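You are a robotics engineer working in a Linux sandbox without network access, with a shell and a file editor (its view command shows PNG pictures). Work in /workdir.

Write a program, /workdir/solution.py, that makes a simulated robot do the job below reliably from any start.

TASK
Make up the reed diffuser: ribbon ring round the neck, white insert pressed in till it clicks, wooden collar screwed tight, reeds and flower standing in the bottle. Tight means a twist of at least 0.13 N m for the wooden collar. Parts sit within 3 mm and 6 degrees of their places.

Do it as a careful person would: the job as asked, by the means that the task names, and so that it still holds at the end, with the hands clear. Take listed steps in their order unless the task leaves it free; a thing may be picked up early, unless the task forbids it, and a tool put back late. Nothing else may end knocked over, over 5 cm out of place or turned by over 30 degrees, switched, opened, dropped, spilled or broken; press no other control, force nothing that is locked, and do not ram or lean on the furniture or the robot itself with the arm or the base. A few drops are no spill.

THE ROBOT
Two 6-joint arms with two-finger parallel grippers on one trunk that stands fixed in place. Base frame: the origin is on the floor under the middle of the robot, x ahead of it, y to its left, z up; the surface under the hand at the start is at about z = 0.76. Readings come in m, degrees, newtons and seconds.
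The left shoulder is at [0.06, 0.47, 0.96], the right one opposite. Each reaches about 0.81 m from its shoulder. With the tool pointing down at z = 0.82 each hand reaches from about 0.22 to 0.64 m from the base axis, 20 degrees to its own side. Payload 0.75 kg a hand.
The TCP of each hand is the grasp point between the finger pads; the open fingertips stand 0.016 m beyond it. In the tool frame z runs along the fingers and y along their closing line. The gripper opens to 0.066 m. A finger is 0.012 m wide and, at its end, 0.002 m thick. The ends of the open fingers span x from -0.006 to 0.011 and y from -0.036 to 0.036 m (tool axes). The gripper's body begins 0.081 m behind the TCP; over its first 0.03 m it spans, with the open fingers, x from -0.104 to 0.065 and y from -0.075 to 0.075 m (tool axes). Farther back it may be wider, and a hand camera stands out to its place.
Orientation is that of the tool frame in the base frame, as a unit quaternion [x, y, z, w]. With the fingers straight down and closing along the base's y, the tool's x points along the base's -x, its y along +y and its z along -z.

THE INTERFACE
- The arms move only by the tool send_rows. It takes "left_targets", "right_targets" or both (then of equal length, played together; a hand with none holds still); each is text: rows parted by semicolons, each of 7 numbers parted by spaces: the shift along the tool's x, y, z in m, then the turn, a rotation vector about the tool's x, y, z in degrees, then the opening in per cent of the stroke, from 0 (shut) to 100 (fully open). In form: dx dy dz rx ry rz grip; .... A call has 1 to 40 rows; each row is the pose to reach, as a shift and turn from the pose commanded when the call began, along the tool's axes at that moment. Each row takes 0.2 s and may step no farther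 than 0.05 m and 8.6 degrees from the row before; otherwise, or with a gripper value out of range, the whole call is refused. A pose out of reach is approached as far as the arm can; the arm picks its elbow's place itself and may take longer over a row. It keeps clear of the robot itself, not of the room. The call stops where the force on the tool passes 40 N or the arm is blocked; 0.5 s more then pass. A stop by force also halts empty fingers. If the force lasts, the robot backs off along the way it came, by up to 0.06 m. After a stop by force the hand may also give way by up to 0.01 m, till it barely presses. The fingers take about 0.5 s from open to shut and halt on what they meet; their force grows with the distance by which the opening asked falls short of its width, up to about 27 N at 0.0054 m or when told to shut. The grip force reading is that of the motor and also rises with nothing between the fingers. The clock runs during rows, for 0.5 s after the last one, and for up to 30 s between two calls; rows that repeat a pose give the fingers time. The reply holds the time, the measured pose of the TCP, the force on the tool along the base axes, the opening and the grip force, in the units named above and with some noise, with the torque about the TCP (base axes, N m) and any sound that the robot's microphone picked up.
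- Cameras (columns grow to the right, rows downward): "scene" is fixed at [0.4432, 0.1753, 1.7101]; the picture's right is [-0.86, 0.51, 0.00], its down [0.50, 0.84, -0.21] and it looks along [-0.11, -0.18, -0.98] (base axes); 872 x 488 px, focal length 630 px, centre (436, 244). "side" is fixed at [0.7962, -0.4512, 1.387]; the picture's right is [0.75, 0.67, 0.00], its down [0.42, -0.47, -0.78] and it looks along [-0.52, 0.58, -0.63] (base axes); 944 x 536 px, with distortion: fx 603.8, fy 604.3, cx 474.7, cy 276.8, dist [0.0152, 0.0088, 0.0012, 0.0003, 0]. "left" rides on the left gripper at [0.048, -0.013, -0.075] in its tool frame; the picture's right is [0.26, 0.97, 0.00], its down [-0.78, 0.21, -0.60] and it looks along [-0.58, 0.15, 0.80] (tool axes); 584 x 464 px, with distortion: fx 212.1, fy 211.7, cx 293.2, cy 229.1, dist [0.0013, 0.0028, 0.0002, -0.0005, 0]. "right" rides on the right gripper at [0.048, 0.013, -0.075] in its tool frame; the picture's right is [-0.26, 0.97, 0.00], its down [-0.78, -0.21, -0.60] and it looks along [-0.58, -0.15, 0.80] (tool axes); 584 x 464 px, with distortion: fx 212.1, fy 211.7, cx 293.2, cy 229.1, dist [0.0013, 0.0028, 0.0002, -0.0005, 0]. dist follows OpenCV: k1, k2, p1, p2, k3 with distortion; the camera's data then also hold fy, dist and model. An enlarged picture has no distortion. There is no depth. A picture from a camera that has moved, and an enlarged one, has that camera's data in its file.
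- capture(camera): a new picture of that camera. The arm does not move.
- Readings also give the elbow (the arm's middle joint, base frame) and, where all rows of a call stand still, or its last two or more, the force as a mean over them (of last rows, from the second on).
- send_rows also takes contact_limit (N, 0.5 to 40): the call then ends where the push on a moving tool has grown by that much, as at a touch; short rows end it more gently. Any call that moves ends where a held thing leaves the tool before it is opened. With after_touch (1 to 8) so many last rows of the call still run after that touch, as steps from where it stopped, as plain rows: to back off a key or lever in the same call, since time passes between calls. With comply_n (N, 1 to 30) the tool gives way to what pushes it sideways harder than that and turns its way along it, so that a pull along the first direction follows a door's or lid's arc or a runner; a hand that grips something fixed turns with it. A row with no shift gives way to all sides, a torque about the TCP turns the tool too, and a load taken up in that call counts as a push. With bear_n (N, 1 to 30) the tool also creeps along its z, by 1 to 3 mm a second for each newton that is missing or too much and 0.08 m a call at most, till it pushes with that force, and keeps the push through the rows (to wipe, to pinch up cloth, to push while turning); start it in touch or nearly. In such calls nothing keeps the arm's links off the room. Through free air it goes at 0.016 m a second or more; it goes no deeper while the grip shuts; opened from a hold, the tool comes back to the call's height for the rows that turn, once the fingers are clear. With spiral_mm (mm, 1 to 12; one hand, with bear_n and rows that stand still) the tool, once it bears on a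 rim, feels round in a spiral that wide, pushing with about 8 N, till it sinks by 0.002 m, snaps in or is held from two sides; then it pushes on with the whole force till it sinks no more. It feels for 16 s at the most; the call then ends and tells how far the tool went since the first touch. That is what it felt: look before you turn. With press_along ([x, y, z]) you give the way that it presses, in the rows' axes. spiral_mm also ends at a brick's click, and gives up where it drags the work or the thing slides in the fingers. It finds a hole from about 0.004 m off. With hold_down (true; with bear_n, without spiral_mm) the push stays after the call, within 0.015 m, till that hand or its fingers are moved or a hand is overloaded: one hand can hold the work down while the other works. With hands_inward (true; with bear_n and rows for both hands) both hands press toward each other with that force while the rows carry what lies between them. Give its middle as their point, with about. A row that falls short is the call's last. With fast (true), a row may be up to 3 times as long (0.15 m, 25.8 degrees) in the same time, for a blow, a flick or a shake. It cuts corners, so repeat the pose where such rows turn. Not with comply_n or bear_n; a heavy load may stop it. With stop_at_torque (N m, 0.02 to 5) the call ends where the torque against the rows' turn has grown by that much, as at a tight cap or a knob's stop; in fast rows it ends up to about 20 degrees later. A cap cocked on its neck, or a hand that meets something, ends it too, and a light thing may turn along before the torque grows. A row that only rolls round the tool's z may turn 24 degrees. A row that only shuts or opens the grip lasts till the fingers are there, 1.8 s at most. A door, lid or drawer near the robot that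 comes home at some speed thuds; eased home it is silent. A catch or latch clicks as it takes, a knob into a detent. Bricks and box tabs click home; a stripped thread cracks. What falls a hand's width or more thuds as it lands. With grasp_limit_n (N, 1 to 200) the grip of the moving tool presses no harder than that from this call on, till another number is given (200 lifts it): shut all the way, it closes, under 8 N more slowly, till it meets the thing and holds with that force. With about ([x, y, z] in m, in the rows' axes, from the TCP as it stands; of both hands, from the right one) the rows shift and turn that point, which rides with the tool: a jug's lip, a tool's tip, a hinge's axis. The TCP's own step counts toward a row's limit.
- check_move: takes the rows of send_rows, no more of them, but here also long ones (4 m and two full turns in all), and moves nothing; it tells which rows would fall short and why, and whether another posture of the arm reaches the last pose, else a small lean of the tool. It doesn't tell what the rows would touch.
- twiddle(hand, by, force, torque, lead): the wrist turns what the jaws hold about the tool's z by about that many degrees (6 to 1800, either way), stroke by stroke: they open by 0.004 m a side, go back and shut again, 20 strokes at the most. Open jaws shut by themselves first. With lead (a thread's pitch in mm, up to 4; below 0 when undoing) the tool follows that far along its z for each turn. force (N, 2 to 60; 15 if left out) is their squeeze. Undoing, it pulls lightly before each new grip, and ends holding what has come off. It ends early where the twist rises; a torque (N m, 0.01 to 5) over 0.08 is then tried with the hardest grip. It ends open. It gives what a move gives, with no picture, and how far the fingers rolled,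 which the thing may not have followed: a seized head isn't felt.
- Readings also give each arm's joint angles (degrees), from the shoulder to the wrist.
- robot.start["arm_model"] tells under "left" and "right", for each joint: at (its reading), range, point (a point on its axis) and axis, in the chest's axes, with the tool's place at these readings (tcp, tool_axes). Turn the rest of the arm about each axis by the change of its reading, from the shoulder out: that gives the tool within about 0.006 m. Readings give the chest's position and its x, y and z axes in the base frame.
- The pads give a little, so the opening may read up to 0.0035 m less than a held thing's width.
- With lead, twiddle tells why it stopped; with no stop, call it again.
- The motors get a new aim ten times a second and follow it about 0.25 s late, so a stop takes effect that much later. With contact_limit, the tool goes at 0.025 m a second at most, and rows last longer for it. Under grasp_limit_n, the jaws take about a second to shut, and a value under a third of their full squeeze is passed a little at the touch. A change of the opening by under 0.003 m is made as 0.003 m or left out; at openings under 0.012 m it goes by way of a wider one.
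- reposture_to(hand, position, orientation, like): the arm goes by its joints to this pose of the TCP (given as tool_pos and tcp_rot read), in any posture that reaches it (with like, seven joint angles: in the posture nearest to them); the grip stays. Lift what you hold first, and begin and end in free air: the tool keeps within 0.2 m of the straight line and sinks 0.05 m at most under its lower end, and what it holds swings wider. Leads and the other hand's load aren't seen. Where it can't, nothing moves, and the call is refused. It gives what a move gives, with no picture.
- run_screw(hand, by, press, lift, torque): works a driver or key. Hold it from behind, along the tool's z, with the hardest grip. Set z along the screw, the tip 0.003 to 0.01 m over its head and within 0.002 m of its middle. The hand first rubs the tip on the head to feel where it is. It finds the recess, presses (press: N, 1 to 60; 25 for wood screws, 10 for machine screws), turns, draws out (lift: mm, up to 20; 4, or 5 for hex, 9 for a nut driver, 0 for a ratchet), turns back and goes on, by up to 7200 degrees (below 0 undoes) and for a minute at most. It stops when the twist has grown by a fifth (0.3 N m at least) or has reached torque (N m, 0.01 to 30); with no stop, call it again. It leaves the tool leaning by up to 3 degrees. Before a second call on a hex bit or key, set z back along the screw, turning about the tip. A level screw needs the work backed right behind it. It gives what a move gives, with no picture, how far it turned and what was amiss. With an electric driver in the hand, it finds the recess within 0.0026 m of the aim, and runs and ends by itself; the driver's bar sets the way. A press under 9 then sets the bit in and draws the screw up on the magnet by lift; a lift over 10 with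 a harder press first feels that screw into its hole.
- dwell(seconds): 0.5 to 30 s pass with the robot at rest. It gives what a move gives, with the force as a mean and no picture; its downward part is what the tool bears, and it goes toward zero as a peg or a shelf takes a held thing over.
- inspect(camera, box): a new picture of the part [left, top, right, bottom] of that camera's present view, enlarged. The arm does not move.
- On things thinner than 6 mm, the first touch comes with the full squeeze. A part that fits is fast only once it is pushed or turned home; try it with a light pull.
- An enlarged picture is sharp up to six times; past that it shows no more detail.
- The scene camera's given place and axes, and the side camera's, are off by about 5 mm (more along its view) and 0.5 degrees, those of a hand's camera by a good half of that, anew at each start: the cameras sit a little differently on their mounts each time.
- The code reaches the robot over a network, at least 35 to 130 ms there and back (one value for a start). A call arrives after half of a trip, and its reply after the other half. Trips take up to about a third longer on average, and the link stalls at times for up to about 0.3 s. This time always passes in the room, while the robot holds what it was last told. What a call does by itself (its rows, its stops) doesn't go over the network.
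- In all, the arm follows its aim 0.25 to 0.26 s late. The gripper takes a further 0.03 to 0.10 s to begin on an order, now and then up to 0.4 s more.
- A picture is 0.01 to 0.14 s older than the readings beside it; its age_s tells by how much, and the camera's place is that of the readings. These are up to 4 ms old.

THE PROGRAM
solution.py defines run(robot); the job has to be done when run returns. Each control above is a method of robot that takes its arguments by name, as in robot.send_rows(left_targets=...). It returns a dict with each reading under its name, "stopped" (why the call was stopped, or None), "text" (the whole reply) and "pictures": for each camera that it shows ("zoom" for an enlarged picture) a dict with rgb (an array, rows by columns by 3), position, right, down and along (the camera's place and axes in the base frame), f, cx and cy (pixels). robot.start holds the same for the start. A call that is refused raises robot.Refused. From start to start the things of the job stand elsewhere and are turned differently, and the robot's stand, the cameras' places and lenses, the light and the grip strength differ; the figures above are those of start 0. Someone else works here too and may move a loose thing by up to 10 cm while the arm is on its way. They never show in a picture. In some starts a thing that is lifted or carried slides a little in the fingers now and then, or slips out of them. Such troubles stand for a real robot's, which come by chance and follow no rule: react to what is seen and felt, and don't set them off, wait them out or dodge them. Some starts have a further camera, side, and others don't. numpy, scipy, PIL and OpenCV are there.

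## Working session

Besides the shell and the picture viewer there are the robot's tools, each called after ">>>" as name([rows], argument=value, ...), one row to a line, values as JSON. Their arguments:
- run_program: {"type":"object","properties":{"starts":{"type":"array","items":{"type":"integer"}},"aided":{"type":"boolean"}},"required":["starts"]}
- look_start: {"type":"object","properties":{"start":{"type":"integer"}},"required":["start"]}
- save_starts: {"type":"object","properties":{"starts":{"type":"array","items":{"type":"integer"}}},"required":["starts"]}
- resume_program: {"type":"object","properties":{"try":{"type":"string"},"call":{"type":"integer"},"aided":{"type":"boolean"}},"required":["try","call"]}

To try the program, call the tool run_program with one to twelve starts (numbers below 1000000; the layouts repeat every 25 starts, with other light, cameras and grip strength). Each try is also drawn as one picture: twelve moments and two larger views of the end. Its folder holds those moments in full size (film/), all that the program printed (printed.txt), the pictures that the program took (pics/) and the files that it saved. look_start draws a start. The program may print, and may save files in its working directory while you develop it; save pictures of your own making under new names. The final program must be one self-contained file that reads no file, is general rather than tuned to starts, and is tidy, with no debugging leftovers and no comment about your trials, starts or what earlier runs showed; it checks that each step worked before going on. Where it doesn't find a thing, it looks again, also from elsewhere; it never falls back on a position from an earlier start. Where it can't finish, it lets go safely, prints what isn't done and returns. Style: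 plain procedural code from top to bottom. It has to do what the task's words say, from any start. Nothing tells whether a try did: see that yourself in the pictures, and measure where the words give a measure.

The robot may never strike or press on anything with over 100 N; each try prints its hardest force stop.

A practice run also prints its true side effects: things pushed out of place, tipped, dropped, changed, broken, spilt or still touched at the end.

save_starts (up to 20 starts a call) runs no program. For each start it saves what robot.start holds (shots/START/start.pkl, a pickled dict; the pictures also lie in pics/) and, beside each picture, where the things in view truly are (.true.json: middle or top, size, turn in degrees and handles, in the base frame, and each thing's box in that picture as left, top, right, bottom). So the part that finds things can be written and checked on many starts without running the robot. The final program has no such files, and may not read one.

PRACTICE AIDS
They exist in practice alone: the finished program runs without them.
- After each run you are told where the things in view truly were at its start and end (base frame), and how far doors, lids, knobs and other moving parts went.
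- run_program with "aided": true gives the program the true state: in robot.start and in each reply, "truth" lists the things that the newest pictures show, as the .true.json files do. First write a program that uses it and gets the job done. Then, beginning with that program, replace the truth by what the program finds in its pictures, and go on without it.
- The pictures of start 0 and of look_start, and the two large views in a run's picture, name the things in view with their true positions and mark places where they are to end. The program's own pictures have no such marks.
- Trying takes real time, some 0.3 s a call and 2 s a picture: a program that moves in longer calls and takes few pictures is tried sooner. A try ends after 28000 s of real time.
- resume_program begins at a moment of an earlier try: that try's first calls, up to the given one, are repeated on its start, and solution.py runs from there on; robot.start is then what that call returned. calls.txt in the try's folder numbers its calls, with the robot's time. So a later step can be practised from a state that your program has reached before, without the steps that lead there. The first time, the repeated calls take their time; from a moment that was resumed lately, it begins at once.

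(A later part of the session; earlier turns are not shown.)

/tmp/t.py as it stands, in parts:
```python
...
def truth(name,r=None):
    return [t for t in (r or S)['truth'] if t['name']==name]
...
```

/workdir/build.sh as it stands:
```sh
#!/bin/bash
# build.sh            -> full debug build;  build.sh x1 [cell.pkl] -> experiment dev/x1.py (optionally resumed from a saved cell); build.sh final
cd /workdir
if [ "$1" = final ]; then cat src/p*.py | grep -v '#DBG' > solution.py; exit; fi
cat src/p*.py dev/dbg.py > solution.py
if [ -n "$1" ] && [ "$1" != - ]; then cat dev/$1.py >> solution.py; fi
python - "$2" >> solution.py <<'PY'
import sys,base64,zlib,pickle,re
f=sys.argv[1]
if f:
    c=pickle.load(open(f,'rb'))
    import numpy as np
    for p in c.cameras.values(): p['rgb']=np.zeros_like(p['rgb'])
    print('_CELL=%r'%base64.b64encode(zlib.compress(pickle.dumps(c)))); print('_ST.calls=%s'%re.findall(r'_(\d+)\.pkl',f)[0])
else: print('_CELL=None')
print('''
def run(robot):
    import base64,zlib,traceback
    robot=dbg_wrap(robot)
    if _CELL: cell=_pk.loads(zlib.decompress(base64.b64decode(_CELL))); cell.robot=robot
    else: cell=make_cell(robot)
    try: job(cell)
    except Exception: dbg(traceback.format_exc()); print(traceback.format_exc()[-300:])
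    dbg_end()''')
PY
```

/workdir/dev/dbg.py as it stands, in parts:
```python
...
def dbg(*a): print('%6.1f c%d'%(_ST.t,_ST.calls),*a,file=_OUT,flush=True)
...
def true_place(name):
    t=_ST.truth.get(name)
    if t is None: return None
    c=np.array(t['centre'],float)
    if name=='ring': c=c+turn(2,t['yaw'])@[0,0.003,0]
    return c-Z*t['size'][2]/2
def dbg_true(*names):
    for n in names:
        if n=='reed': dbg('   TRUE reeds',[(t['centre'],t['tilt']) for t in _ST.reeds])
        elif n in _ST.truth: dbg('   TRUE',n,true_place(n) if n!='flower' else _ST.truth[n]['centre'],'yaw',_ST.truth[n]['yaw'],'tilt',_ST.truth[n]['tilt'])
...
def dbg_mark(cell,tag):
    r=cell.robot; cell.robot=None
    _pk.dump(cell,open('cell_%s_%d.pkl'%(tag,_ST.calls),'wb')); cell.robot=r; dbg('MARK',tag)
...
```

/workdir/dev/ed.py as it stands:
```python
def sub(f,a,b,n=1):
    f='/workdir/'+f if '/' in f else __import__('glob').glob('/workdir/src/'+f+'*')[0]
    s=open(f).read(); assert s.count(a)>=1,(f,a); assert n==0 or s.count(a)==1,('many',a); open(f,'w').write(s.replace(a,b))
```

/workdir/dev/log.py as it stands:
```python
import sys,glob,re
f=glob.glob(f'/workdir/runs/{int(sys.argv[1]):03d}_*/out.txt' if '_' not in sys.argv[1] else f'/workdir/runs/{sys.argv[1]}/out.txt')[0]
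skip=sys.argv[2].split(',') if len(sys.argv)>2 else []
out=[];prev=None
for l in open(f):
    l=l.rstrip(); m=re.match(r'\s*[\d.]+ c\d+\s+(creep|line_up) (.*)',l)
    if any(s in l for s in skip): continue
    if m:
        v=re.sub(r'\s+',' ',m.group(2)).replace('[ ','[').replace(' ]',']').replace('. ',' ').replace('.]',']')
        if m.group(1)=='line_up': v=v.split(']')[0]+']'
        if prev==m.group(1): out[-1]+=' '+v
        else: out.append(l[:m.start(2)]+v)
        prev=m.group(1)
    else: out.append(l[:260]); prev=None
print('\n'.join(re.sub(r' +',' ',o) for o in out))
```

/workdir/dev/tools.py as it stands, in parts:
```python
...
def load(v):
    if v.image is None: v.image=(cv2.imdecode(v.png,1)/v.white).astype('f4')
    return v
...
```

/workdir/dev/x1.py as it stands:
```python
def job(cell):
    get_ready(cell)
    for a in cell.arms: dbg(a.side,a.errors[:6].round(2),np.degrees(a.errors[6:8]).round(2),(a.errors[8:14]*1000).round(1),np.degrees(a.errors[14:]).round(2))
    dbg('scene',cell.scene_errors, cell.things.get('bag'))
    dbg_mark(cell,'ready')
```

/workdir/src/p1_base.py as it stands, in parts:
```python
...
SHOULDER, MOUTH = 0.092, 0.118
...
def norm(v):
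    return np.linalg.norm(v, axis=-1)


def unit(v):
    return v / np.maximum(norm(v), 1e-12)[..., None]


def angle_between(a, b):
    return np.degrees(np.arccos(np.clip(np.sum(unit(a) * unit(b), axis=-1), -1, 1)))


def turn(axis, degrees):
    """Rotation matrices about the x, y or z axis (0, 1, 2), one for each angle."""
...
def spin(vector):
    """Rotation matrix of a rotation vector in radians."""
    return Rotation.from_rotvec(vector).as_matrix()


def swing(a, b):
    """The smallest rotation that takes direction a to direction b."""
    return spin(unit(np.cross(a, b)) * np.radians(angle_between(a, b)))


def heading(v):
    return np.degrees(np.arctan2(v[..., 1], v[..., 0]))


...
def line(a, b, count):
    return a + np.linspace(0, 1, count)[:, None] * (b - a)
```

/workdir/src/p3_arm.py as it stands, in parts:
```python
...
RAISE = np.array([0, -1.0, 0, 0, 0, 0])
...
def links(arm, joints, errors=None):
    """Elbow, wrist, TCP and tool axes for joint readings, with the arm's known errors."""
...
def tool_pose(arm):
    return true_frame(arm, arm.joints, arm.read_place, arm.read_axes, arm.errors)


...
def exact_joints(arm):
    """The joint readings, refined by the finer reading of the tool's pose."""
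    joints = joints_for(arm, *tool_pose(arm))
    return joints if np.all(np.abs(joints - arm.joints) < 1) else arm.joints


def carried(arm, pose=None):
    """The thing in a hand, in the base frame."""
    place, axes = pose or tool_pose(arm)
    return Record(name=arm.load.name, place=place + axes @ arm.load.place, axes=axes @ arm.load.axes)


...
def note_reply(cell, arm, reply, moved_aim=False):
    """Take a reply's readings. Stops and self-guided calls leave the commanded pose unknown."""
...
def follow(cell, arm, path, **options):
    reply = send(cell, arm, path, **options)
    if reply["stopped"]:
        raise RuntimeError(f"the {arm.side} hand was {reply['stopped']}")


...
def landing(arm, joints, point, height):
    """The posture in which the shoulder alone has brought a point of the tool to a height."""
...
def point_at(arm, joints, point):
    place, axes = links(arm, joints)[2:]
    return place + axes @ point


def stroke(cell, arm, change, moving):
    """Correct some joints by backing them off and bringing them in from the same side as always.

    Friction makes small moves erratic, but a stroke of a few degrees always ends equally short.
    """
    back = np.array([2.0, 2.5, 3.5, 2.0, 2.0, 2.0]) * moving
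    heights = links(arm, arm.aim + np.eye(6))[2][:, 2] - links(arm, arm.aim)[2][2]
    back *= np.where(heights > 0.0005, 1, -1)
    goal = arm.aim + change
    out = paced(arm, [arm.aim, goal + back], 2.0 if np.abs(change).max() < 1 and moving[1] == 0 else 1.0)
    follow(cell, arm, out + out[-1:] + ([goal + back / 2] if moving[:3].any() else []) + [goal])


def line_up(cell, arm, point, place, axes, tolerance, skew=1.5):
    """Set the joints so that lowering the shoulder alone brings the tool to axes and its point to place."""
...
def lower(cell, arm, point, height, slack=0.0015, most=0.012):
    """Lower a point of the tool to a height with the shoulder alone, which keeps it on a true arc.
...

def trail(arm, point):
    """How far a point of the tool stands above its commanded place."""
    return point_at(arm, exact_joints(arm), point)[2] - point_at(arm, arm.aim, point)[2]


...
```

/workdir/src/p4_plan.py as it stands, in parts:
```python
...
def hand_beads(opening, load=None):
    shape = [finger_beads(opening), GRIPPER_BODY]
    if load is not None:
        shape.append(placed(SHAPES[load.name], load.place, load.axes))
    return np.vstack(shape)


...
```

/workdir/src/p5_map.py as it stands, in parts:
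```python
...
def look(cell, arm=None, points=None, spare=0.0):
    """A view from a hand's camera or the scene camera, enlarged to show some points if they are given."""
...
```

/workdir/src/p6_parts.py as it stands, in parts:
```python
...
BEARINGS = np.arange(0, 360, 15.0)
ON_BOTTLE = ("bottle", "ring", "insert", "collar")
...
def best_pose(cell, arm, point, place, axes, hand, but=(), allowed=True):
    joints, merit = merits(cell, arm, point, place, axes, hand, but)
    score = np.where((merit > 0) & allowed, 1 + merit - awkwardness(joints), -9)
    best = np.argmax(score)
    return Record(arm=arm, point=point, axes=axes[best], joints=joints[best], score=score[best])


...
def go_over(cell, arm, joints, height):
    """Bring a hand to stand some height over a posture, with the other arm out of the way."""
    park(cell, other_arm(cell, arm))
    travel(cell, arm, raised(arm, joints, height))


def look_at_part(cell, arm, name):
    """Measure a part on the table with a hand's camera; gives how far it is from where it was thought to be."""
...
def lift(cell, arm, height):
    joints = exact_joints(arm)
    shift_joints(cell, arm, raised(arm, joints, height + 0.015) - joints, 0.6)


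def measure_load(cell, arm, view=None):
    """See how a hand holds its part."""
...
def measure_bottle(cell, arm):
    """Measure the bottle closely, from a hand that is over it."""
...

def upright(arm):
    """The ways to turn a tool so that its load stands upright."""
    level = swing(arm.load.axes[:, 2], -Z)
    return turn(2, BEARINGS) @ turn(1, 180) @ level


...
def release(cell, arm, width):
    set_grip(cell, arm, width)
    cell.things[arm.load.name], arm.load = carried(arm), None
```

```bash
cd /workdir; python dev/log.py 37
```

```text
 275.7 c130 j 0 b 0.05 mm 0.5 [ 0. -0.12 -0.11 -0.09]
 318.9 c136 j 0 b -0.05 mm -0.5 [-0.11 0.03 0.24 0.53]
 362.1 c142 j 0 b 0.1 mm 1.0 [0. 0. 0. 0.]
 405.3 c148 j 0 b -0.1 mm -1.0 [-0.01 0.04 0.13 0.23]
 448.5 c154 j 0 b 0.2 mm 1.9 [0. 0. 0.08 0.15]
 491.8 c160 j 0 b -0.2 mm -1.9 [0.22 0.3 0.33 0.37]
 535.0 c166 j 0 b 0.4 mm 3.8 [0.77 0.77 0.81 0.86]
 578.2 c172 j 0 b -0.4 mm -3.8 [0.95 0.95 0.94 0.98]
 621.4 c178 j 2 b 0.2 mm 1.4 [1.4 1.57 1.81 2.11]
 664.6 c184 j 2 b -0.2 mm -1.4 [-0.16 0.07 0.58 1. ]
 707.8 c190 j 2 b 0.3 mm 2.0 [0.87 0.86 0.8 0.78]
 751.0 c196 j 2 b -0.3 mm -2.0 [0.04 0.24 0.57 0.78]
 794.2 c202 j 2 b 0.4 mm 2.7 [0.58 0.71 0.9 1.07]
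 837.4 c208 j 2 b -0.4 mm -2.7 [0.12 0.21 0.36 0.46]
 880.6 c214 j 2 b 0.5 mm 3.4 [0.66 0.74 0.84 0.99]
 924.0 c220 j 2 b -0.5 mm -3.4 [0.09 0.21 0.49 0.67]
 967.2 c226 j 2 b 0.65 mm 4.4 [0.7 0.75 0.9 0.99]
1010.4 c232 j 2 b -0.65 mm -4.4 [-0. 0.09 0.18 0.44]
1053.6 c238 j 1 b 0.3 mm 2.9 [0.01 0.08 0.19 0.34]
1096.9 c244 j 1 b -0.3 mm -2.9 [0.23 0.31 0.4 0.59]
1140.1 c250 j 1 b 0.5 mm 4.8 [0. 0.06 0.2 0.31]
1183.3 c256 j 1 b -0.5 mm -4.8 [0.28 0.37 0.52 0.61]
1226.5 c262 j 1 b 0.65 mm 6.2 [0.4 0.38 0.36 0.38]
1269.9 c268 j 1 b -0.65 mm -6.2 [0.02 0.17 0.32 0.55]
1313.3 c274 j 4 b 0.1 mm 0.4 [0. 0.03 0.07 0.24]
1356.5 c280 j 4 b -0.1 mm -0.4 [0. 0.38 0.86 1.36]
1399.7 c286 j 4 b 0.2 mm 0.8 [1.63 2.02 1.91 1.91]
1442.9 c292 j 4 b -0.2 mm -0.8 [0.41 0.41 0.62 0.8 ]
1486.1 c298 j 4 b 0.3 mm 1.1 [0.48 0.49 0.71 0.86]
1529.3 c304 j 4 b -0.3 mm -1.1 [0.29 0.36 0.42 0.58]
1572.5 c310 j 3 b 0.1 mm 0.4 [ 0.02 -0.09 0.13 0.33]
1615.7 c316 j 3 b -0.1 mm -0.4 [-0.17 -0.1 0.06 -0.1 ]
1659.1 c322 j 3 b 0.2 mm 0.8 [0. 0.03 0.14 0.28]
1702.3 c328 j 3 b -0.2 mm -0.8 [0.18 0.07 0.21 0.35]
1745.5 c334 j 3 b 0.3 mm 1.1 [1.27 1.44 1.57 1.55]
1788.7 c340 j 3 b -0.3 mm -1.1 [-0.03 0.03 0.16 0.45]
```

```bash
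cd /workdir && cat > /tmp/e.py <<'EOF'
exec(open('/workdir/dev/ed.py').read())
s=open('/workdir/src/p3_arm.py').read()
i=s.index('def trail(')
s=s[:i]+'''def point_now(arm, point):
    return point_at(arm, exact_joints(arm), point)


def level_change(arm, point, shift):
    """The change of the waist and wrist joints that shifts a point of the tool sideways."""
    joints, used = exact_joints(arm), np.eye(6)[[0, 3, 4]] * [[0.3], [1], [1]]
    slopes = point_at(arm, joints + 0.1 * used, point) - point_at(arm, joints, point)
    return 0.1 * np.linalg.solve(slopes @ slopes.T + 5e-9 * np.diag([1, 1, 30]), slopes @ (shift * [1, 1, 0])) @ used


def swivel(cell, arm, point, shift):
    """Shift a point of the tool with the waist alone, which leaves its height as it is."""
    slope = point_at(arm, arm.joints + np.eye(6)[0], point) - point_at(arm, arm.joints, point)
    follow(cell, arm, list(line(arm.aim, arm.aim + np.eye(6)[0] * (shift @ slope) / (slope @ slope), 7)[1:]))


def settle(cell, arm, point, place):
    """Let friction ebb from the joints, with a point of the tool over a place. Gives how far it then rests above its aim."""
    for attempt in range(14):
        before = point_now(arm, point)
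        note_reply(cell, arm, cell.robot.dwell(seconds=10 if attempt else 3))
        drift = point_now(arm, point) - before
        miss = place - point_at(arm, landing(arm, exact_joints(arm), point, place[2]), point) - 0.5 * drift
        near = norm(miss[:2]) < 0.0005 + 0.00005 * attempt
        aim = arm.aim + level_change(arm, point, 0.7 * miss) * (not near)
        rise = np.clip(-drift[2] * (1.2 if attempt else 3), -0.003, 0.003)
        follow(cell, arm, [landing(arm, aim, point, point_at(arm, aim, point)[2] + rise)])
        dbg("   settle", np.round(np.r_[miss, drift[2]] * 1000, 1))  #DBG
        if attempt and near and abs(drift[2]) < 0.0004:
            break
    return point_now(arm, point)[2] - point_at(arm, arm.aim, point)[2]


def creep(cell, arm, point, height, rest):
    """Let a point of the tool creep to a height, pushing too lightly to make the shoulder jump.

    Returns False where something keeps it from getting there.
    """
    heights, arrived, stalled = [], False, False
    while not (arrived or stalled):
        heights.append(point_now(arm, point)[2])
        miss = height - heights[-1]
        arrived = abs(miss) < 0.00015 or miss * (height - heights[0]) < 0
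        stalled = len(heights) > 5 and (heights[-1] - heights[-5]) * np.sign(miss) < 0.00025
        push = 0 if arrived or stalled else 0.42 * np.sign(miss)
        dbg("   creep", np.round(miss * 1000, 1))  #DBG
        follow(cell, arm, [landing(arm, arm.aim, point, heights[-1] - rest) + push * RAISE] * (1 + 5 * (push != 0)))
    return arrived
'''
open('/workdir/src/p3_arm.py','w').write(s)
for f in('p3','p6','p7'):
    import glob
    p=glob.glob('/workdir/src/'+f+'*')[0]; t=open(p).read()
    import re
    t=re.sub(r'(?<!return )point_at\(arm, exact_joints\(arm\), ([\w.]+)\)',r'point_now(arm, \1)',t); open(p,'w').write(t)
sub('p6','''def upright(arm):
    """The ways to turn a tool so that its load stands upright."""
    level = swing(arm.load.axes[:, 2], -Z)
    return turn(2, BEARINGS) @ turn(1, 180) @ level''','''def upright(arm, bearings=BEARINGS):
    """The ways to turn a tool so that its load stands upright."""
    return turn(2, bearings) @ turn(1, 180) @ swing(arm.load.axes[:, 2], -Z)''')
sub('dev/log.py','(creep|line_up)','(creep|line_up|settle)')
EOF
python /tmp/e.py
cat > src/p8_insert.py <<'EOF'


# ---------------------------------------------------------------- the insert

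# The plug has 0.2 mm of play in the bore, less than the arm can aim. Tilted, its low edge goes in first and finds the wall.
TILT, PLUG, BORE = 8.5, 0.01003, 0.01022


def waist_bearings(arm, place):
    """Bearings of the tool at which its fingers close about the way that the waist moves them."""
    return heading(place - arm.shoulder) + np.array([-24, -12, 0, 12, 24, 156, 204])


def low_edge(arm, axes):
    """The point of the tool at the lowest edge of the tilted plug, and the level direction in which that edge lies."""
    up = axes @ arm.load.axes[:, 2]
    return arm.load.place + PLUG * unit(up * up[2] - Z) @ axes, unit(up * [1, 1, 0])


def tilt_over_neck(cell, arm):
    """Hold the insert, tilted along the fingers' closing line, with its low edge over the rim."""
    mouth = cell.things["bottle"].place + MOUTH * Z
    level = upright(arm, waist_bearings(arm, mouth))
    tilts = spin(np.radians(TILT) * np.vstack([sign * unit(np.cross(Z, level[..., 1])) for sign in (1, -1)]))
    plan = best_pose(cell, arm, arm.load.place, mouth, tilts @ np.vstack([level, level]), hand_beads(0.04), ON_BOTTLE)
    if plan.score < 0:
        raise RuntimeError("the hand can't hold the insert over the bottle")
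    up = plan.axes @ arm.load.axes[:, 2]
    go_over(cell, arm, plan.joints, 0.055)
    look_at_part(cell, arm, "bottle")
    for height in (0.025, 0.008):
        mouth = measure_bottle(cell, arm)[1]
        measure_load(cell, arm)
        axes = swing(plan.axes @ arm.load.axes[:, 2], up) @ plan.axes
        edge, low = low_edge(arm, axes)
        line_up(cell, arm, edge, mouth + 0.0125 * low, axes, 0.0012, skew=1.0)
        lower(cell, arm, edge, mouth[2] + height, 0.003)


def tip_into_bore(cell, arm):
    """Feel the rim's height, dip the plug's edge into the bore, sweep it to the wall and sink. Gives whether it went in."""
    view, mouth = measure_bottle(cell, arm)
    measure_load(cell, arm)
    edge, low = low_edge(arm, tool_pose(arm)[1])
    sweep = unit(np.cross(Z, mouth - arm.shoulder))
    sweep *= np.sign(sweep @ low)

    def where(t):  #DBG
        d = point_now(arm, edge) - mouth; look(cell, arm, mouth, 0.035); dbg(t, np.round(1000 * np.array([d @ low, d @ np.cross(Z, low), d[2]]), 1), [_ST.truth[k]["tilt"] for k in ("insert", "bottle") if k in _ST.truth])  #DBG
    rest = settle(cell, arm, edge, mouth + 0.0125 * low)
    if creep(cell, arm, edge, mouth[2] - 0.004, rest):
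        return False
    where("touch")  #DBG
    sight = mouth - view.eye
    mouth = mouth + sight * (point_now(arm, edge)[2] - mouth[2]) / sight[2]
    dip = mouth + BORE * low - 0.0022 * sweep - 0.0007 * Z
    creep(cell, arm, edge, mouth[2] + 0.0015, rest)
    swivel(cell, arm, edge, dip - point_now(arm, edge))
    rest = settle(cell, arm, edge, dip)
    if not creep(cell, arm, edge, dip[2], rest):
        creep(cell, arm, edge, point_now(arm, edge)[2] + 0.0003, rest)
    where("dip")  #DBG
    swivel(cell, arm, edge, 0.0065 * sweep)
    where("swept")  #DBG
    creep(cell, arm, edge, mouth[2] - 0.004, rest)
    where("sunk")  #DBG
    return point_now(arm, edge)[2] < mouth[2] - 0.0022
EOF
cat > dev/x16.py <<'EOF'
def job(cell):
    arm,right=cell.arms; cell.things['ring'].axes=turn(2,-45)
    for k in range(4):
        tilt_over_neck(cell,arm); ok=tip_into_bore(cell,arm); dbg('RESULT',ok); dbg_true('insert','bottle')
        if k<3:
            swivel(cell,arm,0*Z,-0.002*unit(carried(arm).axes[:,2]*[1,1,0])); lift(cell,arm,0.04); look(cell,arm); dbg_true('insert','bottle')
    release(cell,arm,arm.opening+0.004); look(cell,arm); dbg_true('insert','bottle'); lift(cell,arm,0.04); dbg_mark(cell,'in')
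EOF
./build.sh x16 runs/019_start0/cell_held_103.pkl
```

```text
(no output)
```

>>> resume_program(try="019_start0", call=103, aided=true)

```text
start 0: the program ran to its end; ended at 1000 s after 404 calls; force stops 0; side effects: none; picture: runs/038_start0/film.png
truly, at the start (base frame, m): diffuser bottle middle [0.439, 0.083, 0.819], turned -46.0 degrees; ribbon ring middle [0.516, -0.139, 0.764], turned -17.0 degrees; reed middle [0.389, -0.047, 0.859], turned -90.0 degrees; reed middle [0.389, -0.123, 0.859], turned -90.0 degrees; reed middle [0.441, -0.047, 0.859], turned -90.0 degrees; wood flower middle [0.302, -0.114, 0.765], turned 39.0 degrees; neck insert middle [0.497, 0.21, 0.766], turned -7.0 degrees; wooden collar middle [0.338, 0.009, 0.772], turned 29.0 degrees; reed block middle [0.415, -0.085, 0.777], turned -90.0 degrees; 25 dollar hang tag middle [0.338, 0.287, 0.76], turned 177.0 degrees; 35 dollar hang tag middle [0.395, 0.287, 0.76], turned 180.0 degrees; 50 dollar hang tag middle [0.452, 0.287, 0.76], turned -177.0 degrees; fern gift bow middle [0.703, 0.191, 0.986], turned -88.0 degrees; fern gift bag front handle middle [0.721, 0.195, 1.003], turned -88.0 degrees; fern gift bag back handle middle [0.767, 0.2, 1.009], turned -90.0 degrees; bottle cap middle [0.744, 0.234, 0.914], turned -83.0 degrees
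truly, at the end (base frame, m): diffuser bottle middle [0.439, 0.082, 0.819], turned -45.0 degrees; ribbon ring middle [0.437, 0.081, 0.856], turned -41.0 degrees; reed middle [0.389, -0.047, 0.859], turned -90.0 degrees; reed middle [0.389, -0.123, 0.859], turned -90.0 degrees; reed middle [0.441, -0.047, 0.859], turned -90.0 degrees; wood flower middle [0.302, -0.114, 0.765], turned 39.0 degrees; neck insert middle [0.438, 0.082, 0.875], turned -33.0 degrees; wooden collar middle [0.338, 0.009, 0.772], turned 29.0 degrees; reed block middle [0.415, -0.085, 0.777], turned -90.0 degrees; 50 dollar hang tag middle [0.452, 0.287, 0.76], turned -177.0 degrees; 35 dollar hang tag middle [0.395, 0.287, 0.76], turned 180.0 degrees; fern gift bow middle [0.703, 0.191, 0.986], turned -88.0 degrees; 25 dollar hang tag middle [0.338, 0.287, 0.76], turned 177.0 degrees; packed bath pouf middle [0.696, 0.217, 0.815], turned -86.0 degrees; clear cap middle [0.75, 0.159, 0.934], turned -85.0 degrees; fern gift bag front handle middle [0.721, 0.195, 1.003], turned -88.0 degrees
```

```bash
cd /workdir; python dev/log.py 38 travel
```

```text
 156.8 c106 bottle 0.8100558659217877 [-0.051 0.2122 0.1076] [0.0119 0.0883]
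 156.8 c107 load 0.8292682926829268 [ 0.2104 -0.4345 -0.9677] [-8.8213 -2.8124]
 156.8 c107 line_up [1 -2.9 -0] [-2.9 -1 -0] [-0.6 3.2 -0] [0.5 -1.1 -0]
 165.7 c115 bottle 0.8 [0.0537 0.463 0.5445] [-0.0823 0.1074]
 165.7 c116 load 0.83125 [ 0.0543 -0.0298 -0.1146] [-7.0904 -4.5659]
 165.7 c116 line_up [2.3 -1.5 -0] [-1.6 -0.6 -0] [-0.1 -0.9 -0]
 171.8 c123 bottle 0.8211920529801324 [0.1511 0.5618 0.3265] [-0.0868 0.079 ]
 171.8 c124 load 0.8888888888888888 [-0.9825 0.5529 1.2805] [-7.8723 -6.7183]
 176.7 c126 settle [2.1 -0.2 2 -3.9] [1 0.4 -0.2 0.3] [0.9 -0.4 0.3 -0.6] [-0.2 -1.2 0.6 -1.1] [-0.1 -0.5 0 -0.1]
 222.2 c134 creep -10.4 -10.2 -10.1 -10.0 -9.9 -9.9 -9.9
 233.7 c142 touch [12.3 1.8 6. ] [8, 0]
 233.7 c142 creep 1.5 1.8 2.1 2.0 1.8 1.6
 249.7 c151 settle [-2.1 3 -0 0] [-0.8 2.6 -0.7 1.3] [-1.6 1.4 0.1 -0.2] [-0.8 1.1 0.2 -0.4] [-0.4 0.3 0.2 -0.5] [-0.8 0.2 -0.2 0.4] [-0.4 -0.3 0.2 -0.4]
 318.0 c163 creep -0.4 -0.4 -0.4 -0.4 -0.3 -0.3 0.3 -0.1
 330.3 c172 dip [ 7.6 -0.5 0.7] [8, 0]
 332.2 c174 swept [12.2 -0.2 0.6] [8, 0]
 332.2 c174 creep -5.0 -2.9 -2.6 -2.5 -2.2 -2.1 -2.0 -1.9 -1.8 -1.6 -1.3 -1.0 -0.6 -0.2 -0.2 -0.2 -0.1
 361.8 c192 sunk [14. -0.1 -3.9] [8, 0]
 361.8 c192 RESULT True
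 361.8 c192 TRUE insert [0.432 0.081 0.8825] yaw -36.0 tilt 8
 361.8 c192 TRUE bottle [0.439 0.083 0.76 ] yaw -46.0 tilt 0
 365.0 c195 TRUE insert [0.435 0.079 0.9255] yaw -36.0 tilt 8
 365.0 c195 TRUE bottle [0.439 0.083 0.76 ] yaw -46.0 tilt 0
 366.2 c198 bottle 0.8047619047619048 [-0.7002 0.118 0.4058] [-0.0308 0.1365]
 366.2 c199 load 0.84375 [ 0.9317 -0.599 -1.1415] [-7.8366 -1.1379]
 366.2 c199 line_up [-2.8 -1 -0] [0.1 1 -0]
 371.4 c204 bottle 0.791907514450867 [-0.7847 0.0022 0.16 ] [-0.0335 0.0389]
 371.4 c205 load 0.81875 [ 0.1205 0.0112 -0.127 ] [-7.8067 -3.7667]
 371.4 c205 line_up [1.4 -0.6 -0] [-0.4 -0.6 -0]
 375.9 c210 bottle 0.8156028368794326 [-0.5825 0.1289 0.0393] [-0.0844 0.0817]
 375.9 c211 load 0.9567901234567902 [-0.9592 0.5209 1.2616] [-7.3887 -7.2925]
 380.8 c213 settle [2.4 -0.6 0.1 -0.1] [0.8 -1.3 0.4 -0.8] [0.5 -0.4 -0.5 1.1] [0.3 -0.9 0.4 -0.8] [0 -0.3 0.7 -1.4] [-0.3 -0.4 -0.6 1.1] [-0.1 -0.2 -0 0.1]
 449.2 c225 creep -10.9 -9.2 -9.0 -8.7 -8.5 -8.1 -7.4 -7.3 -6.2 -6.0 -5.7 -5.4 -5.1 -4.8 -4.5 -4.2 -3.9 -3.8 -3.8 -3.8 -3.8
 485.9 c247 touch [12.9 -1.3 0. ] [8, 0]
 485.9 c247 creep 1.5 1.4 1.2 1.0 0.9 0.7 0.6 0.5 0.3 0.1
 509.1 c260 settle [0.7 1.4 0.1 -0.2] [-0.3 -0.3 0.2 -0.3]
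 520.5 c262 creep -2.3 -2.4 -2.3 -2.2 -2.0 -1.5 -1.3 -0.1
 533.8 c271 dip [ 7. -1.1 -0.6] [9, 0]
 535.7 c273 swept [10.5 -1.2 -0.5] [9, 0]
 535.7 c273 creep -3.5 -3.3 -3.3 -3.3 -3.3 -3.3
 545.6 c280 sunk [11.9 0.1 -0.3] [8, 0]
 545.6 c280 RESULT False
 545.6 c280 TRUE insert [0.437 0.081 0.8795] yaw -34.0 tilt 8
 545.6 c280 TRUE bottle [0.439 0.083 0.76 ] yaw -45.0 tilt 0
 548.9 c283 TRUE insert [0.44 0.078 0.9235] yaw -34.0 tilt 9
 548.9 c283 TRUE bottle [0.439 0.083 0.76 ] yaw -45.0 tilt 0
 549.9 c286 bottle 0.812206572769953 [-0.7691 0.2421 0.5985] [-0.1286 0.1082]
 549.9 c287 load 0.8354430379746836 [ 0.9193 -0.6729 -1.2033] [-7.3497 -1.4149]
 549.9 c287 line_up [-4 -1.4 -0] [-0.8 0.1 -0]
 555.4 c293 bottle 0.7803468208092486 [-0.871 0.2442 -0.1968] [0.0059 0.0179]
 555.4 c294 load 0.8164556962025317 [-0.0344 0.0546 -0.4169] [-7.4974 -3.8314]
 555.4 c294 line_up [0.9 -2.2 -0] [-0.8 1.1 -0] [-1.2 -0.2 -0]
 560.1 c299 bottle 0.7808219178082192 [-0.5134 0.0486 -0.266 ] [-0.0262 0.0397]
 560.1 c300 load 0.95 [-0.9782 0.4717 0.8744] [-7.4178 -6.5972]
 565.0 c302 settle [2.4 -1.8 0.1 -0.2] [1.1 -0.5 0.5 -1.1] [0.8 -0.4 -0.2 0.3] [0.6 -0.7 0.3 -0.6] [-0.1 -0.1 -0.4 0.8] [-0 0 0.2 -0.3]
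 621.8 c312 creep -14.1 -13.7 -13.2 -12.9 -12.5 -11.0 -10.7 -10.5 -10.2 -10.0 -9.8 -9.6 -9.3 -9.1 -8.8 -8.5 -8.1 -7.8 -7.6 -7.3 -6.0 -5.0 -4.8 -4.5 -4.1 -4.1 -4.1 -4.1 -4.1
 672.9 c342 touch [12.5 -0.5 0.2] [8, 0]
 672.9 c342 creep 1.5 1.2 1.1 1.0 0.9 0.8 0.7 0.8
 692.5 c353 settle [-0.2 0.6 0.1 -0.2] [-0.1 0.4 0.2 -0.3]
 703.9 c355 creep -0.4 -0.3 -0.1
 708.3 c359 dip [ 8.5 -0.9 -0.2] [8, 0]
 710.2 c361 swept [12.4 0.3 1.1] [8, 0]
 710.2 c361 creep -5.4 -4.1 -3.8 -3.7 -3.7 -3.7 -3.7
 721.8 c369 sunk [12.7 0.5 0. ] [8, 0]
 721.8 c369 RESULT False
 721.8 c369 TRUE insert [0.437 0.08 0.8795] yaw -33.0 tilt 8
 721.8 c369 TRUE bottle [0.439 0.083 0.76 ] yaw -45.0 tilt 0
 725.1 c372 TRUE insert [0.44 0.076 0.9255] yaw -33.0 tilt 9
 725.1 c372 TRUE bottle [0.439 0.083 0.76 ] yaw -45.0 tilt 0
 726.1 c375 bottle 0.8215962441314554 [-0.6851 0.3078 0.5697] [-0.3226 0.1459]
 726.1 c376 load 0.8354430379746836 [ 0.9511 -0.6511 -1.153 ] [-8.3055 -0.7953]
 726.1 c376 line_up [-5.2 -2.7 -0] [-0.6 3.1 -0] [-0.2 -1.1 -0]
 732.0 c381 bottle 0.7953216374269005 [-0.4704 0.0476 0.0696] [-0.0547 0.0396]
 732.0 c382 load 0.8227848101265823 [-0.032 -0.0195 0.1573] [-7.4601 -4.7774]
 732.0 c382 line_up [2.2 -3.1 -0] [-1.5 1.4 -0] [1.7 -0.5 -0] [0.3 -0.2 -0]
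 739.3 c389 bottle 0.8211920529801324 [-0.4629 0.1484 -0.037 ] [-0.0445 0.0259]
 739.3 c390 load 0.89375 [-0.9402 0.545 1.0753] [-7.961 -6.89 ]
 744.2 c392 settle [1.1 -0.3 0.5 -1] [0.2 -0.5 -0.1 0.2] [0.3 -0.6 0.2 -0.5] [0.3 -0.6 0.5 -1] [0.1 -0.1 -0.4 0.7] [0.2 -0.2 -0.1 0.3]
 801.0 c402 creep -12.7 -12.6 -12.4 -12.1 -11.7 -11.5 -11.3 -11.3 -11.1 -10.8 -10.4 -10.2 -9.0 -8.9 -8.8 -8.6 -8.5 -8.4 -8.3 -8.3 -8.1 -7.9 -7.9 -7.5 -7.4 -7.2 -7.0 -6.9 -6.8 -6.6 -6.5 -6.4 -6.2 -5.8 -5.6 -5.5 -5.3 -5.1 -4.7 -4.5 -4.2 -4.2 -4.0 -3.8 -3.7 -3.8 -3.8
 884.4 c450 touch [12. 0.6 -0.2] [8, 0]
 884.4 c450 creep 1.5 1.3 1.2 1.2 1.1 1.0 0.9 0.8 0.7 0.8
 907.7 c463 settle [0.6 0.6 -0.2 0.4] [-0.8 -0.3 0.1 -0.2] [0 -0.6 0.5 -0.9] [-0.1 -0.3 0.1 -0.2]
 941.9 c469 creep -0.5 -0.4 -0.3 -0.3 -0.2 -0.1
 951.6 c476 dip [ 8.1 -0.2 -0.6] [8, 0]
 953.5 c478 swept [10.6 0.3 -0.9] [8, 0]
 953.5 c478 creep -3.4 -3.2 -3.1 -3.0 -2.9 -2.8 -2.8 -2.7 -2.5 -2.4 -2.2 -2.0 -1.9 -1.7 -1.7 -1.6 -1.5 -1.3 -0.9 -0.6 -0.4 -0.3 -0.3 -0.3 -0.3
 997.5 c504 sunk [11.8 -0.5 -2.4] [9, 0]
 997.5 c504 RESULT False
 997.5 c504 TRUE insert [0.437 0.081 0.8775] yaw -32.0 tilt 9
 997.5 c504 TRUE bottle [0.438 0.082 0.76 ] yaw -45.0 tilt 0
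 998.6 c506 TRUE insert [0.438 0.082 0.8685] yaw -33.0 tilt 0
 998.6 c506 TRUE bottle [0.439 0.082 0.76 ] yaw -45.0 tilt 0
1000.1 c507 MARK in
```

```bash
cd /workdir
cp src/p3_arm.py dev/p3_old.txt; cp src/p8_insert.py dev/p8_old.txt
cat > /tmp/e.py <<'EOF'
exec(open('/workdir/dev/ed.py').read())
s=open('/workdir/src/p3_arm.py').read()
i=s.index('def point_now(')
s=s[:i]+'''def sink(cell, arm, point, height):
    """Lower a point of the tool by its last millimetres, pushing so lightly that the shoulder creeps and doesn't jump.

    Returns False where something keeps it from getting there.
    """
    here = point_now(arm, point)[2]
    push = first = here - point_at(arm, arm.aim, point)[2] - 0.0015
    while here > height + 0.0002 and push < first + 0.005:
        follow(cell, arm, [landing(arm, arm.aim, point, here - push)] * 8)
        gain, here = here - point_now(arm, point)[2], point_now(arm, point)[2]
        push += 0.0006 * np.clip(1.5 - gain / 0.0002, -1, 1)
        dbg("   creep", np.round((here - height) * 1000, 1))  #DBG
    follow(cell, arm, [landing(arm, arm.aim, point, here - min(push, first + 0.002) + 0.0035)])
    return here < height + 0.0003


def swivel(cell, arm, point, shift):
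    """Shift a point of the tool with the waist alone, which leaves its height as it is."""
    slope = point_at(arm, arm.joints + np.eye(6)[0], point) - point_at(arm, arm.joints, point)
    follow(cell, arm, list(line(arm.aim, arm.aim + np.eye(6)[0] * (shift @ slope) / (slope @ slope), 9)[1:]))


def wrist_turn(cell, arm, point, rotation, shift):
    """Turn the tool about one of its points and shift that sideways, with the waist and the wrist. Its height follows."""
    joints, used = exact_joints(arm), 0.1 * np.eye(6)[[0, 3, 4, 5]]
    moves = (point_at(arm, joints + used, point) - point_at(arm, joints, point))[:, :2]
    turns = Rotation.from_matrix(links(arm, joints + used)[3] @ links(arm, joints)[3].T).as_rotvec()
    weights = np.array([1, 1, 0.03, 0.03, 0.01])
    change = np.linalg.lstsq((np.c_[moves, turns] * weights).T, np.r_[shift[:2], rotation] * weights, rcond=None)[0] @ used
    follow(cell, arm, list(line(arm.aim, arm.aim + change, 6)[1:]))
'''
s=s.replace('''def stroke(''','''def point_now(arm, point):
    return point_at(arm, exact_joints(arm), point)


def stroke(''')
open('/workdir/src/p3_arm.py','w').write(s)
s=open('/workdir/src/p8_insert.py').read()
s=s[:s.index('    for height in (0.025, 0.008)')]+'''    for height in (0.025, 0.012, None):
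        mouth = measure_bottle(cell, arm)[1]
        measure_load(cell, arm)
        axes = swing(plan.axes @ arm.load.axes[:, 2], up) @ plan.axes
        edge, low = low_edge(arm, axes)
        line_up(cell, arm, edge, mouth + 0.0085 * low - DIP * Z, axes, 0.0008 if height is None else 0.0015)
        lower(cell, arm, edge, mouth[2] + (height or 0.003), 0.003)
    return mouth


def tip_into_bore(cell, arm, mouth):
    """Dip the plug's low edge into the bore, draw it against the wall and set the insert upright there."""
    edge, low = low_edge(arm, tool_pose(arm)[1])

    def where(t):  #DBG
        d = point_now(arm, edge) - mouth; v = look(cell, arm, mouth, 0.035); dbg(t, np.round(1000 * np.array([d @ low, d @ np.cross(Z, low), d[2]]), 1), round(angle_between(carried(arm).axes[:, 2], Z), 1), [(_ST.truth[k]["tilt"], true_place(k)[2]) for k in ("insert", "bottle") if k in _ST.truth])  #DBG
    where("over")  #DBG
    sink(cell, arm, edge, mouth[2] - DIP)
    where("dip")  #DBG
    swivel(cell, arm, edge, mouth + 0.018 * low - point_now(arm, edge))
    where("swept")  #DBG
    for _ in range(6):
        wrist_turn(cell, arm, edge, np.radians(2) * np.cross(low, Z), 0.5 * (mouth + 0.016 * low - point_now(arm, edge)))
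        where("turn")  #DBG
        if carried(arm).place[2] < mouth[2] - 0.0025:
            break
    swivel(cell, arm, edge, mouth + 0.011 * low - point_now(arm, edge))
    where("back")  #DBG
'''
s=s.replace("TILT, PLUG, BORE = 8.5, 0.01003, 0.01022","TILT, PLUG, DIP = 15.0, 0.01003, 0.0023")
open('/workdir/src/p8_insert.py','w').write(s)
EOF
python /tmp/e.py
cat > dev/x16.py <<'EOF'
def job(cell):
    arm,right=cell.arms; cell.things['ring'].axes=turn(2,-45)
    for k in range(4):
        mouth=tilt_over_neck(cell,arm); tip_into_bore(cell,arm,mouth); dbg_true('insert','bottle')
        if k<3:
            lift(cell,arm,0.04); look(cell,arm); dbg_true('insert','bottle')
    release(cell,arm,arm.opening+0.004); look(cell,arm); dbg_true('insert','bottle'); lift(cell,arm,0.04); dbg_mark(cell,'in')
EOF
./build.sh x16 runs/019_start0/cell_held_103.pkl
```

```text
(no output)
```

>>> resume_program(try="019_start0", call=103, aided=true)

```text
start 0: the program ran to its end; ended at 413 s after 196 calls; force stops 0; side effects: rd insert is still touched; picture: runs/039_start0/film.png
truly, at the start (base frame, m): diffuser bottle middle [0.439, 0.083, 0.819], turned -46.0 degrees; ribbon ring middle [0.516, -0.139, 0.764], turned -17.0 degrees; reed middle [0.389, -0.047, 0.859], turned -90.0 degrees; reed middle [0.389, -0.123, 0.859], turned -90.0 degrees; reed middle [0.441, -0.047, 0.859], turned -90.0 degrees; wood flower middle [0.302, -0.114, 0.765], turned 39.0 degrees; neck insert middle [0.497, 0.21, 0.766], turned -7.0 degrees; wooden collar middle [0.338, 0.009, 0.772], turned 29.0 degrees; reed block middle [0.415, -0.085, 0.777], turned -90.0 degrees; 25 dollar hang tag middle [0.338, 0.287, 0.76], turned 177.0 degrees; 35 dollar hang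 tag middle [0.395, 0.287, 0.76], turned 180.0 degrees; 50 dollar hang tag middle [0.452, 0.287, 0.76], turned -177.0 degrees; fern gift bow middle [0.703, 0.191, 0.986], turned -88.0 degrees; fern gift bag front handle middle [0.721, 0.195, 1.003], turned -88.0 degrees; fern gift bag back handle middle [0.767, 0.2, 1.009], turned -90.0 degrees; bottle cap middle [0.744, 0.234, 0.914], turned -83.0 degrees
truly, at the end (base frame, m): diffuser bottle middle [0.437, 0.082, 0.819], turned -46.0 degrees; ribbon ring middle [0.435, 0.081, 0.856], turned -52.0 degrees; reed middle [0.389, -0.047, 0.859], turned -90.0 degrees; reed middle [0.389, -0.123, 0.859], turned -90.0 degrees; reed middle [0.441, -0.047, 0.859], turned -90.0 degrees; wood flower middle [0.302, -0.114, 0.765], turned 39.0 degrees; neck insert middle [0.436, 0.082, 0.928], turned -22.0 degrees; wooden collar middle [0.338, 0.009, 0.772], turned 29.0 degrees; reed block middle [0.415, -0.085, 0.777], turned -90.0 degrees; 50 dollar hang tag middle [0.452, 0.287, 0.76], turned -177.0 degrees; 35 dollar hang tag middle [0.395, 0.287, 0.76], turned 180.0 degrees; 25 dollar hang tag middle [0.338, 0.287, 0.76], turned 177.0 degrees; fern gift bow middle [0.703, 0.191, 0.986], turned -88.0 degrees; packed bath pouf middle [0.696, 0.217, 0.815], turned -86.0 degrees; clear cap middle [0.75, 0.159, 0.934], turned -85.0 degrees; fern gift bag front handle middle [0.721, 0.195, 1.003], turned -88.0 degrees
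e('insert','bottle')
  File "solution.py", line 1367, in tilt_over_neck
    measure_load(cell, arm)
    ~~~~~~~~~~~~^^^^^^^^^^^
  File "solution.py", line 1221, in measure_load
    raise RuntimeError(f"the {thing.name} has slipped in the fingers")
RuntimeError: the insert has slipped in the fingers
```

```bash
cd /workdir; python dev/log.py 39 "travel,   bottle"
```

```text
 157.3 c107 load 0.8098159509202454 [ 0.2418 -0.4009 -0.9783] [-15.1069 -4.682 ]
 157.3 c107 line_up [3 -0.4 -0] [-1.2 0.1 -0] [-1.1 1.8 -0] [0.5 -1.6 -0] [0.9 -1.3 -0]
 167.1 c117 load 0.8109756097560976 [-0.0427 -0.0098 0.0108] [-14.149 -5.6725]
 167.1 c117 line_up [1 0 -0]
 169.4 c121 load 0.8650306748466258 [-0.8971 0.6533 1.199 ] [-14.4838 -8.7471]
 169.4 c121 line_up [2 -1.3 -0] [-2.1 1.9 -0] [0.4 0.3 -0]
 174.4 c126 over [ 9.1 -1.8 3.4] 15.0 [(13, np.float64(0.8835000000000001)), (0, np.float64(0.76))]
 176.7 c127 creep 6.6 6.7 6.7 6.4 6.1 6.0 5.7 5.4 5.0 4.6 4.4 4.0 3.7 2.6 2.3 1.9 1.7 1.5 1.0 0.8 0.8 0.6 0.5 0.2 0.1
 230.2 c153 dip [ 8.8 -1.3 -2.1] 14.8 [(13, np.float64(0.8785000000000001)), (0, np.float64(0.76))]
 232.5 c155 swept [14.7 -1.3 -2.9] 14.8 [(13, np.float64(0.8775000000000001)), (2, np.float64(0.7609999999999999))]
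 234.2 c157 turn [18.1 0.5 -3.5] 13.2 [(11, np.float64(0.8765000000000001)), (4, np.float64(0.762))]
 235.9 c159 turn [14.7 0. -3.9] 11.4 [(9, np.float64(0.8765000000000001)), (2, np.float64(0.7609999999999999))]
 237.6 c161 turn [16.2 0.4 -3.9] 9.4 [(7, np.float64(0.8755000000000001)), (3, np.float64(0.7609999999999999))]
 239.3 c163 turn [16.9 -0.4 -3.9] 7.3 [(5, np.float64(0.8755000000000001)), (3, np.float64(0.7609999999999999))]
 241.0 c165 turn [16.6 -0.2 -4.1] 5.6 [(3, np.float64(0.8745)), (3, np.float64(0.7609999999999999))]
 243.3 c167 back [13.5 -0.8 -4.1] 5.5 [(3, np.float64(0.8745)), (1, np.float64(0.7609999999999999))]
 243.3 c167 TRUE insert [0.436 0.081 0.8745] yaw -37.0 tilt 3
 243.3 c167 TRUE bottle [0.437 0.082 0.761] yaw -46.0 tilt 1
 244.8 c169 TRUE insert [0.439 0.078 0.9175] yaw -36.0 tilt 6
 244.8 c169 TRUE bottle [0.439 0.083 0.76 ] yaw -46.0 tilt 0
 246.3 c173 load 0.8303030303030303 [ 1.2257 -0.5744 -1.2292] [-12.2139 -5.0047]
 246.3 c173 line_up [0.8 -0.2 -0] [-1.6 2.8 -0] [0.7 -1.1 -0]
 252.0 c179 load 0.8132530120481928 [-0.0097 -0.0025 -0.0137] [-12.1739 -8.6812]
 252.0 c179 line_up [2 -1.2 -0] [0.6 -0 -0]
 256.3 c185 load 0.8282208588957055 [-0.086 0.0764 0.1238] [-11.5203 -9.6543]
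 256.3 c185 line_up [0.3 -0.4 -0]
 258.4 c188 over [8.6 0.4 4.6] 15.2 [(15, np.float64(0.8855000000000001)), (0, np.float64(0.76))]
 260.7 c189 creep 6.2 6.0 5.9 5.7 5.4 4.9 4.5 4.2 4.1 3.8 3.6 2.8 2.4 1.7 1.5 0.3 0.4 0.2 0.0
 300.9 c209 dip [ 8.4 -1.2 -2.2] 15.4 [(15, np.float64(0.8795000000000001)), (0, np.float64(0.76))]
 303.2 c211 swept [15.1 -0. -1.7] 15.4 [(15, np.float64(0.8795000000000001)), (3, np.float64(0.7609999999999999))]
 305.0 c213 turn [17.6 0.3 -3.5] 13.9 [(14, np.float64(0.8775000000000001)), (4, np.float64(0.7609999999999999))]
 306.7 c215 turn [14.9 -1. -4.3] 11.8 [(12, np.float64(0.8765000000000001)), (3, np.float64(0.7609999999999999))]
 308.4 c217 turn [14.6 0.1 -4.6] 9.7 [(10, np.float64(0.8765000000000001)), (3, np.float64(0.7609999999999999))]
 310.7 c219 back [13.8 0.3 -4.4] 9.5 [(9, np.float64(0.8765000000000001)), (2, np.float64(0.7609999999999999))]
 310.7 c219 TRUE insert [0.435 0.079 0.8765] yaw -24.0 tilt 9
 310.7 c219 TRUE bottle [0.437 0.081 0.761] yaw -46.0 tilt 2
 312.2 c221 TRUE insert [0.437 0.077 0.9155] yaw -24.0 tilt 9
 312.2 c221 TRUE bottle [0.439 0.083 0.76 ] yaw -46.0 tilt 0
 313.4 c225 load 0.8303030303030303 [ 0.12 -0.0553 -0.1533] [-12.9864 -6.9677]
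 313.4 c225 line_up [-0 1.1 -0]
 318.0 c232 load 0.8363636363636363 [-0.065 0.0351 0.0477] [-12.1376 -8.1746]
 318.0 c232 line_up [1.5 -0.7 -0] [-1.4 1.4 -0] [0.5 -1.5 -0] [0.2 1.2 -0]
 324.8 c240 load 0.83125 [-0.4222 0.4706 -0.3784] [-11.3187 -9.2675]
 324.8 c240 line_up [1.2 -0.1 -0] [-0.9 1.8 -0] [0.4 -1.7 -0] [1.1 0.7 -0] [-0.5 0.4 -0]
 331.8 c247 over [ 8.4 -0.4 4.4] 15.2 [(15, np.float64(0.8855000000000001)), (0, np.float64(0.76))]
 334.1 c248 creep 7.8 7.7 7.7 7.4 7.1 6.8 6.4 6.0 5.3 5.0 4.8 4.7 4.2 3.7 3.1 2.9 2.8 2.6 0.6 0.6 0.5 0.7 0.7 0.6 0.5 0.6 0.5 0.2
 394.2 c277 dip [ 8.8 -1.3 -1.4] 15.3 [(16, np.float64(0.8795000000000001)), (0, np.float64(0.76))]
 396.5 c279 swept [14.1 -0.6 -0.3] 15.2 [(16, np.float64(0.8805000000000001)), (2, np.float64(0.7609999999999999))]
 398.3 c281 turn [16.3 0.8 -1.2] 13.6 [(19, np.float64(0.8795000000000001)), (3, np.float64(0.7609999999999999))]
 400.1 c283 turn [18.1 1.5 -2.4] 11.3 [(22, np.float64(0.8785000000000001)), (4, np.float64(0.7609999999999999))]
 401.8 c285 turn [14.5 1.2 -3.2] 9.6 [(23, np.float64(0.8775000000000001)), (2, np.float64(0.7609999999999999))]
 403.5 c287 turn [16.8 0.3 -3.4] 7.7 [(24, np.float64(0.8765000000000001)), (4, np.float64(0.7609999999999999))]
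 405.3 c289 turn [15.2 0.2 -3.5] 5.9 [(24, np.float64(0.8765000000000001)), (3, np.float64(0.7609999999999999))]
 407.0 c291 turn [17.8 0. -3.7] 3.8 [(25, np.float64(0.8765000000000001)), (4, np.float64(0.7609999999999999))]
 409.4 c293 back [14.4 -0.4 -3.4] 3.5 [(25, np.float64(0.8765000000000001)), (3, np.float64(0.7609999999999999))]
 409.4 c293 TRUE insert [0.433 0.082 0.8765] yaw -25.0 tilt 25
 409.4 c293 TRUE bottle [0.435 0.083 0.761] yaw -47.0 tilt 3
 410.9 c295 TRUE insert [0.436 0.08 0.9155] yaw -25.0 tilt 21
 410.9 c295 TRUE bottle [0.437 0.082 0.76 ] yaw -46.0 tilt 0
 412.2 c299 load 0.42134831460674155 [-0.1074 1.9935 -2.787 ] [ -9.3851 -16.178 ]
 412.2 c299 Traceback (most recent call last):
 File "solution.py", line 1461, in run
 try: job(cell)
 ~~~^^^^^^
 File "solution.py", line 1449, in job
 mouth=tilt_over_neck(cell,arm); tip_into_bore(cell,arm,mouth); dbg_true('insert','bottle')
 File "solution.py", line 1367, in tilt_over_neck
 measure_load(cell, arm)
 ~~~~~~~~~~~~^^^^^^^^^^^
 File "solution.py", line 1221, in measure_load
 raise RuntimeError(f"the {thing.name} has slipped in the fingers")
RuntimeError: the insert has slipped in the fingers
```

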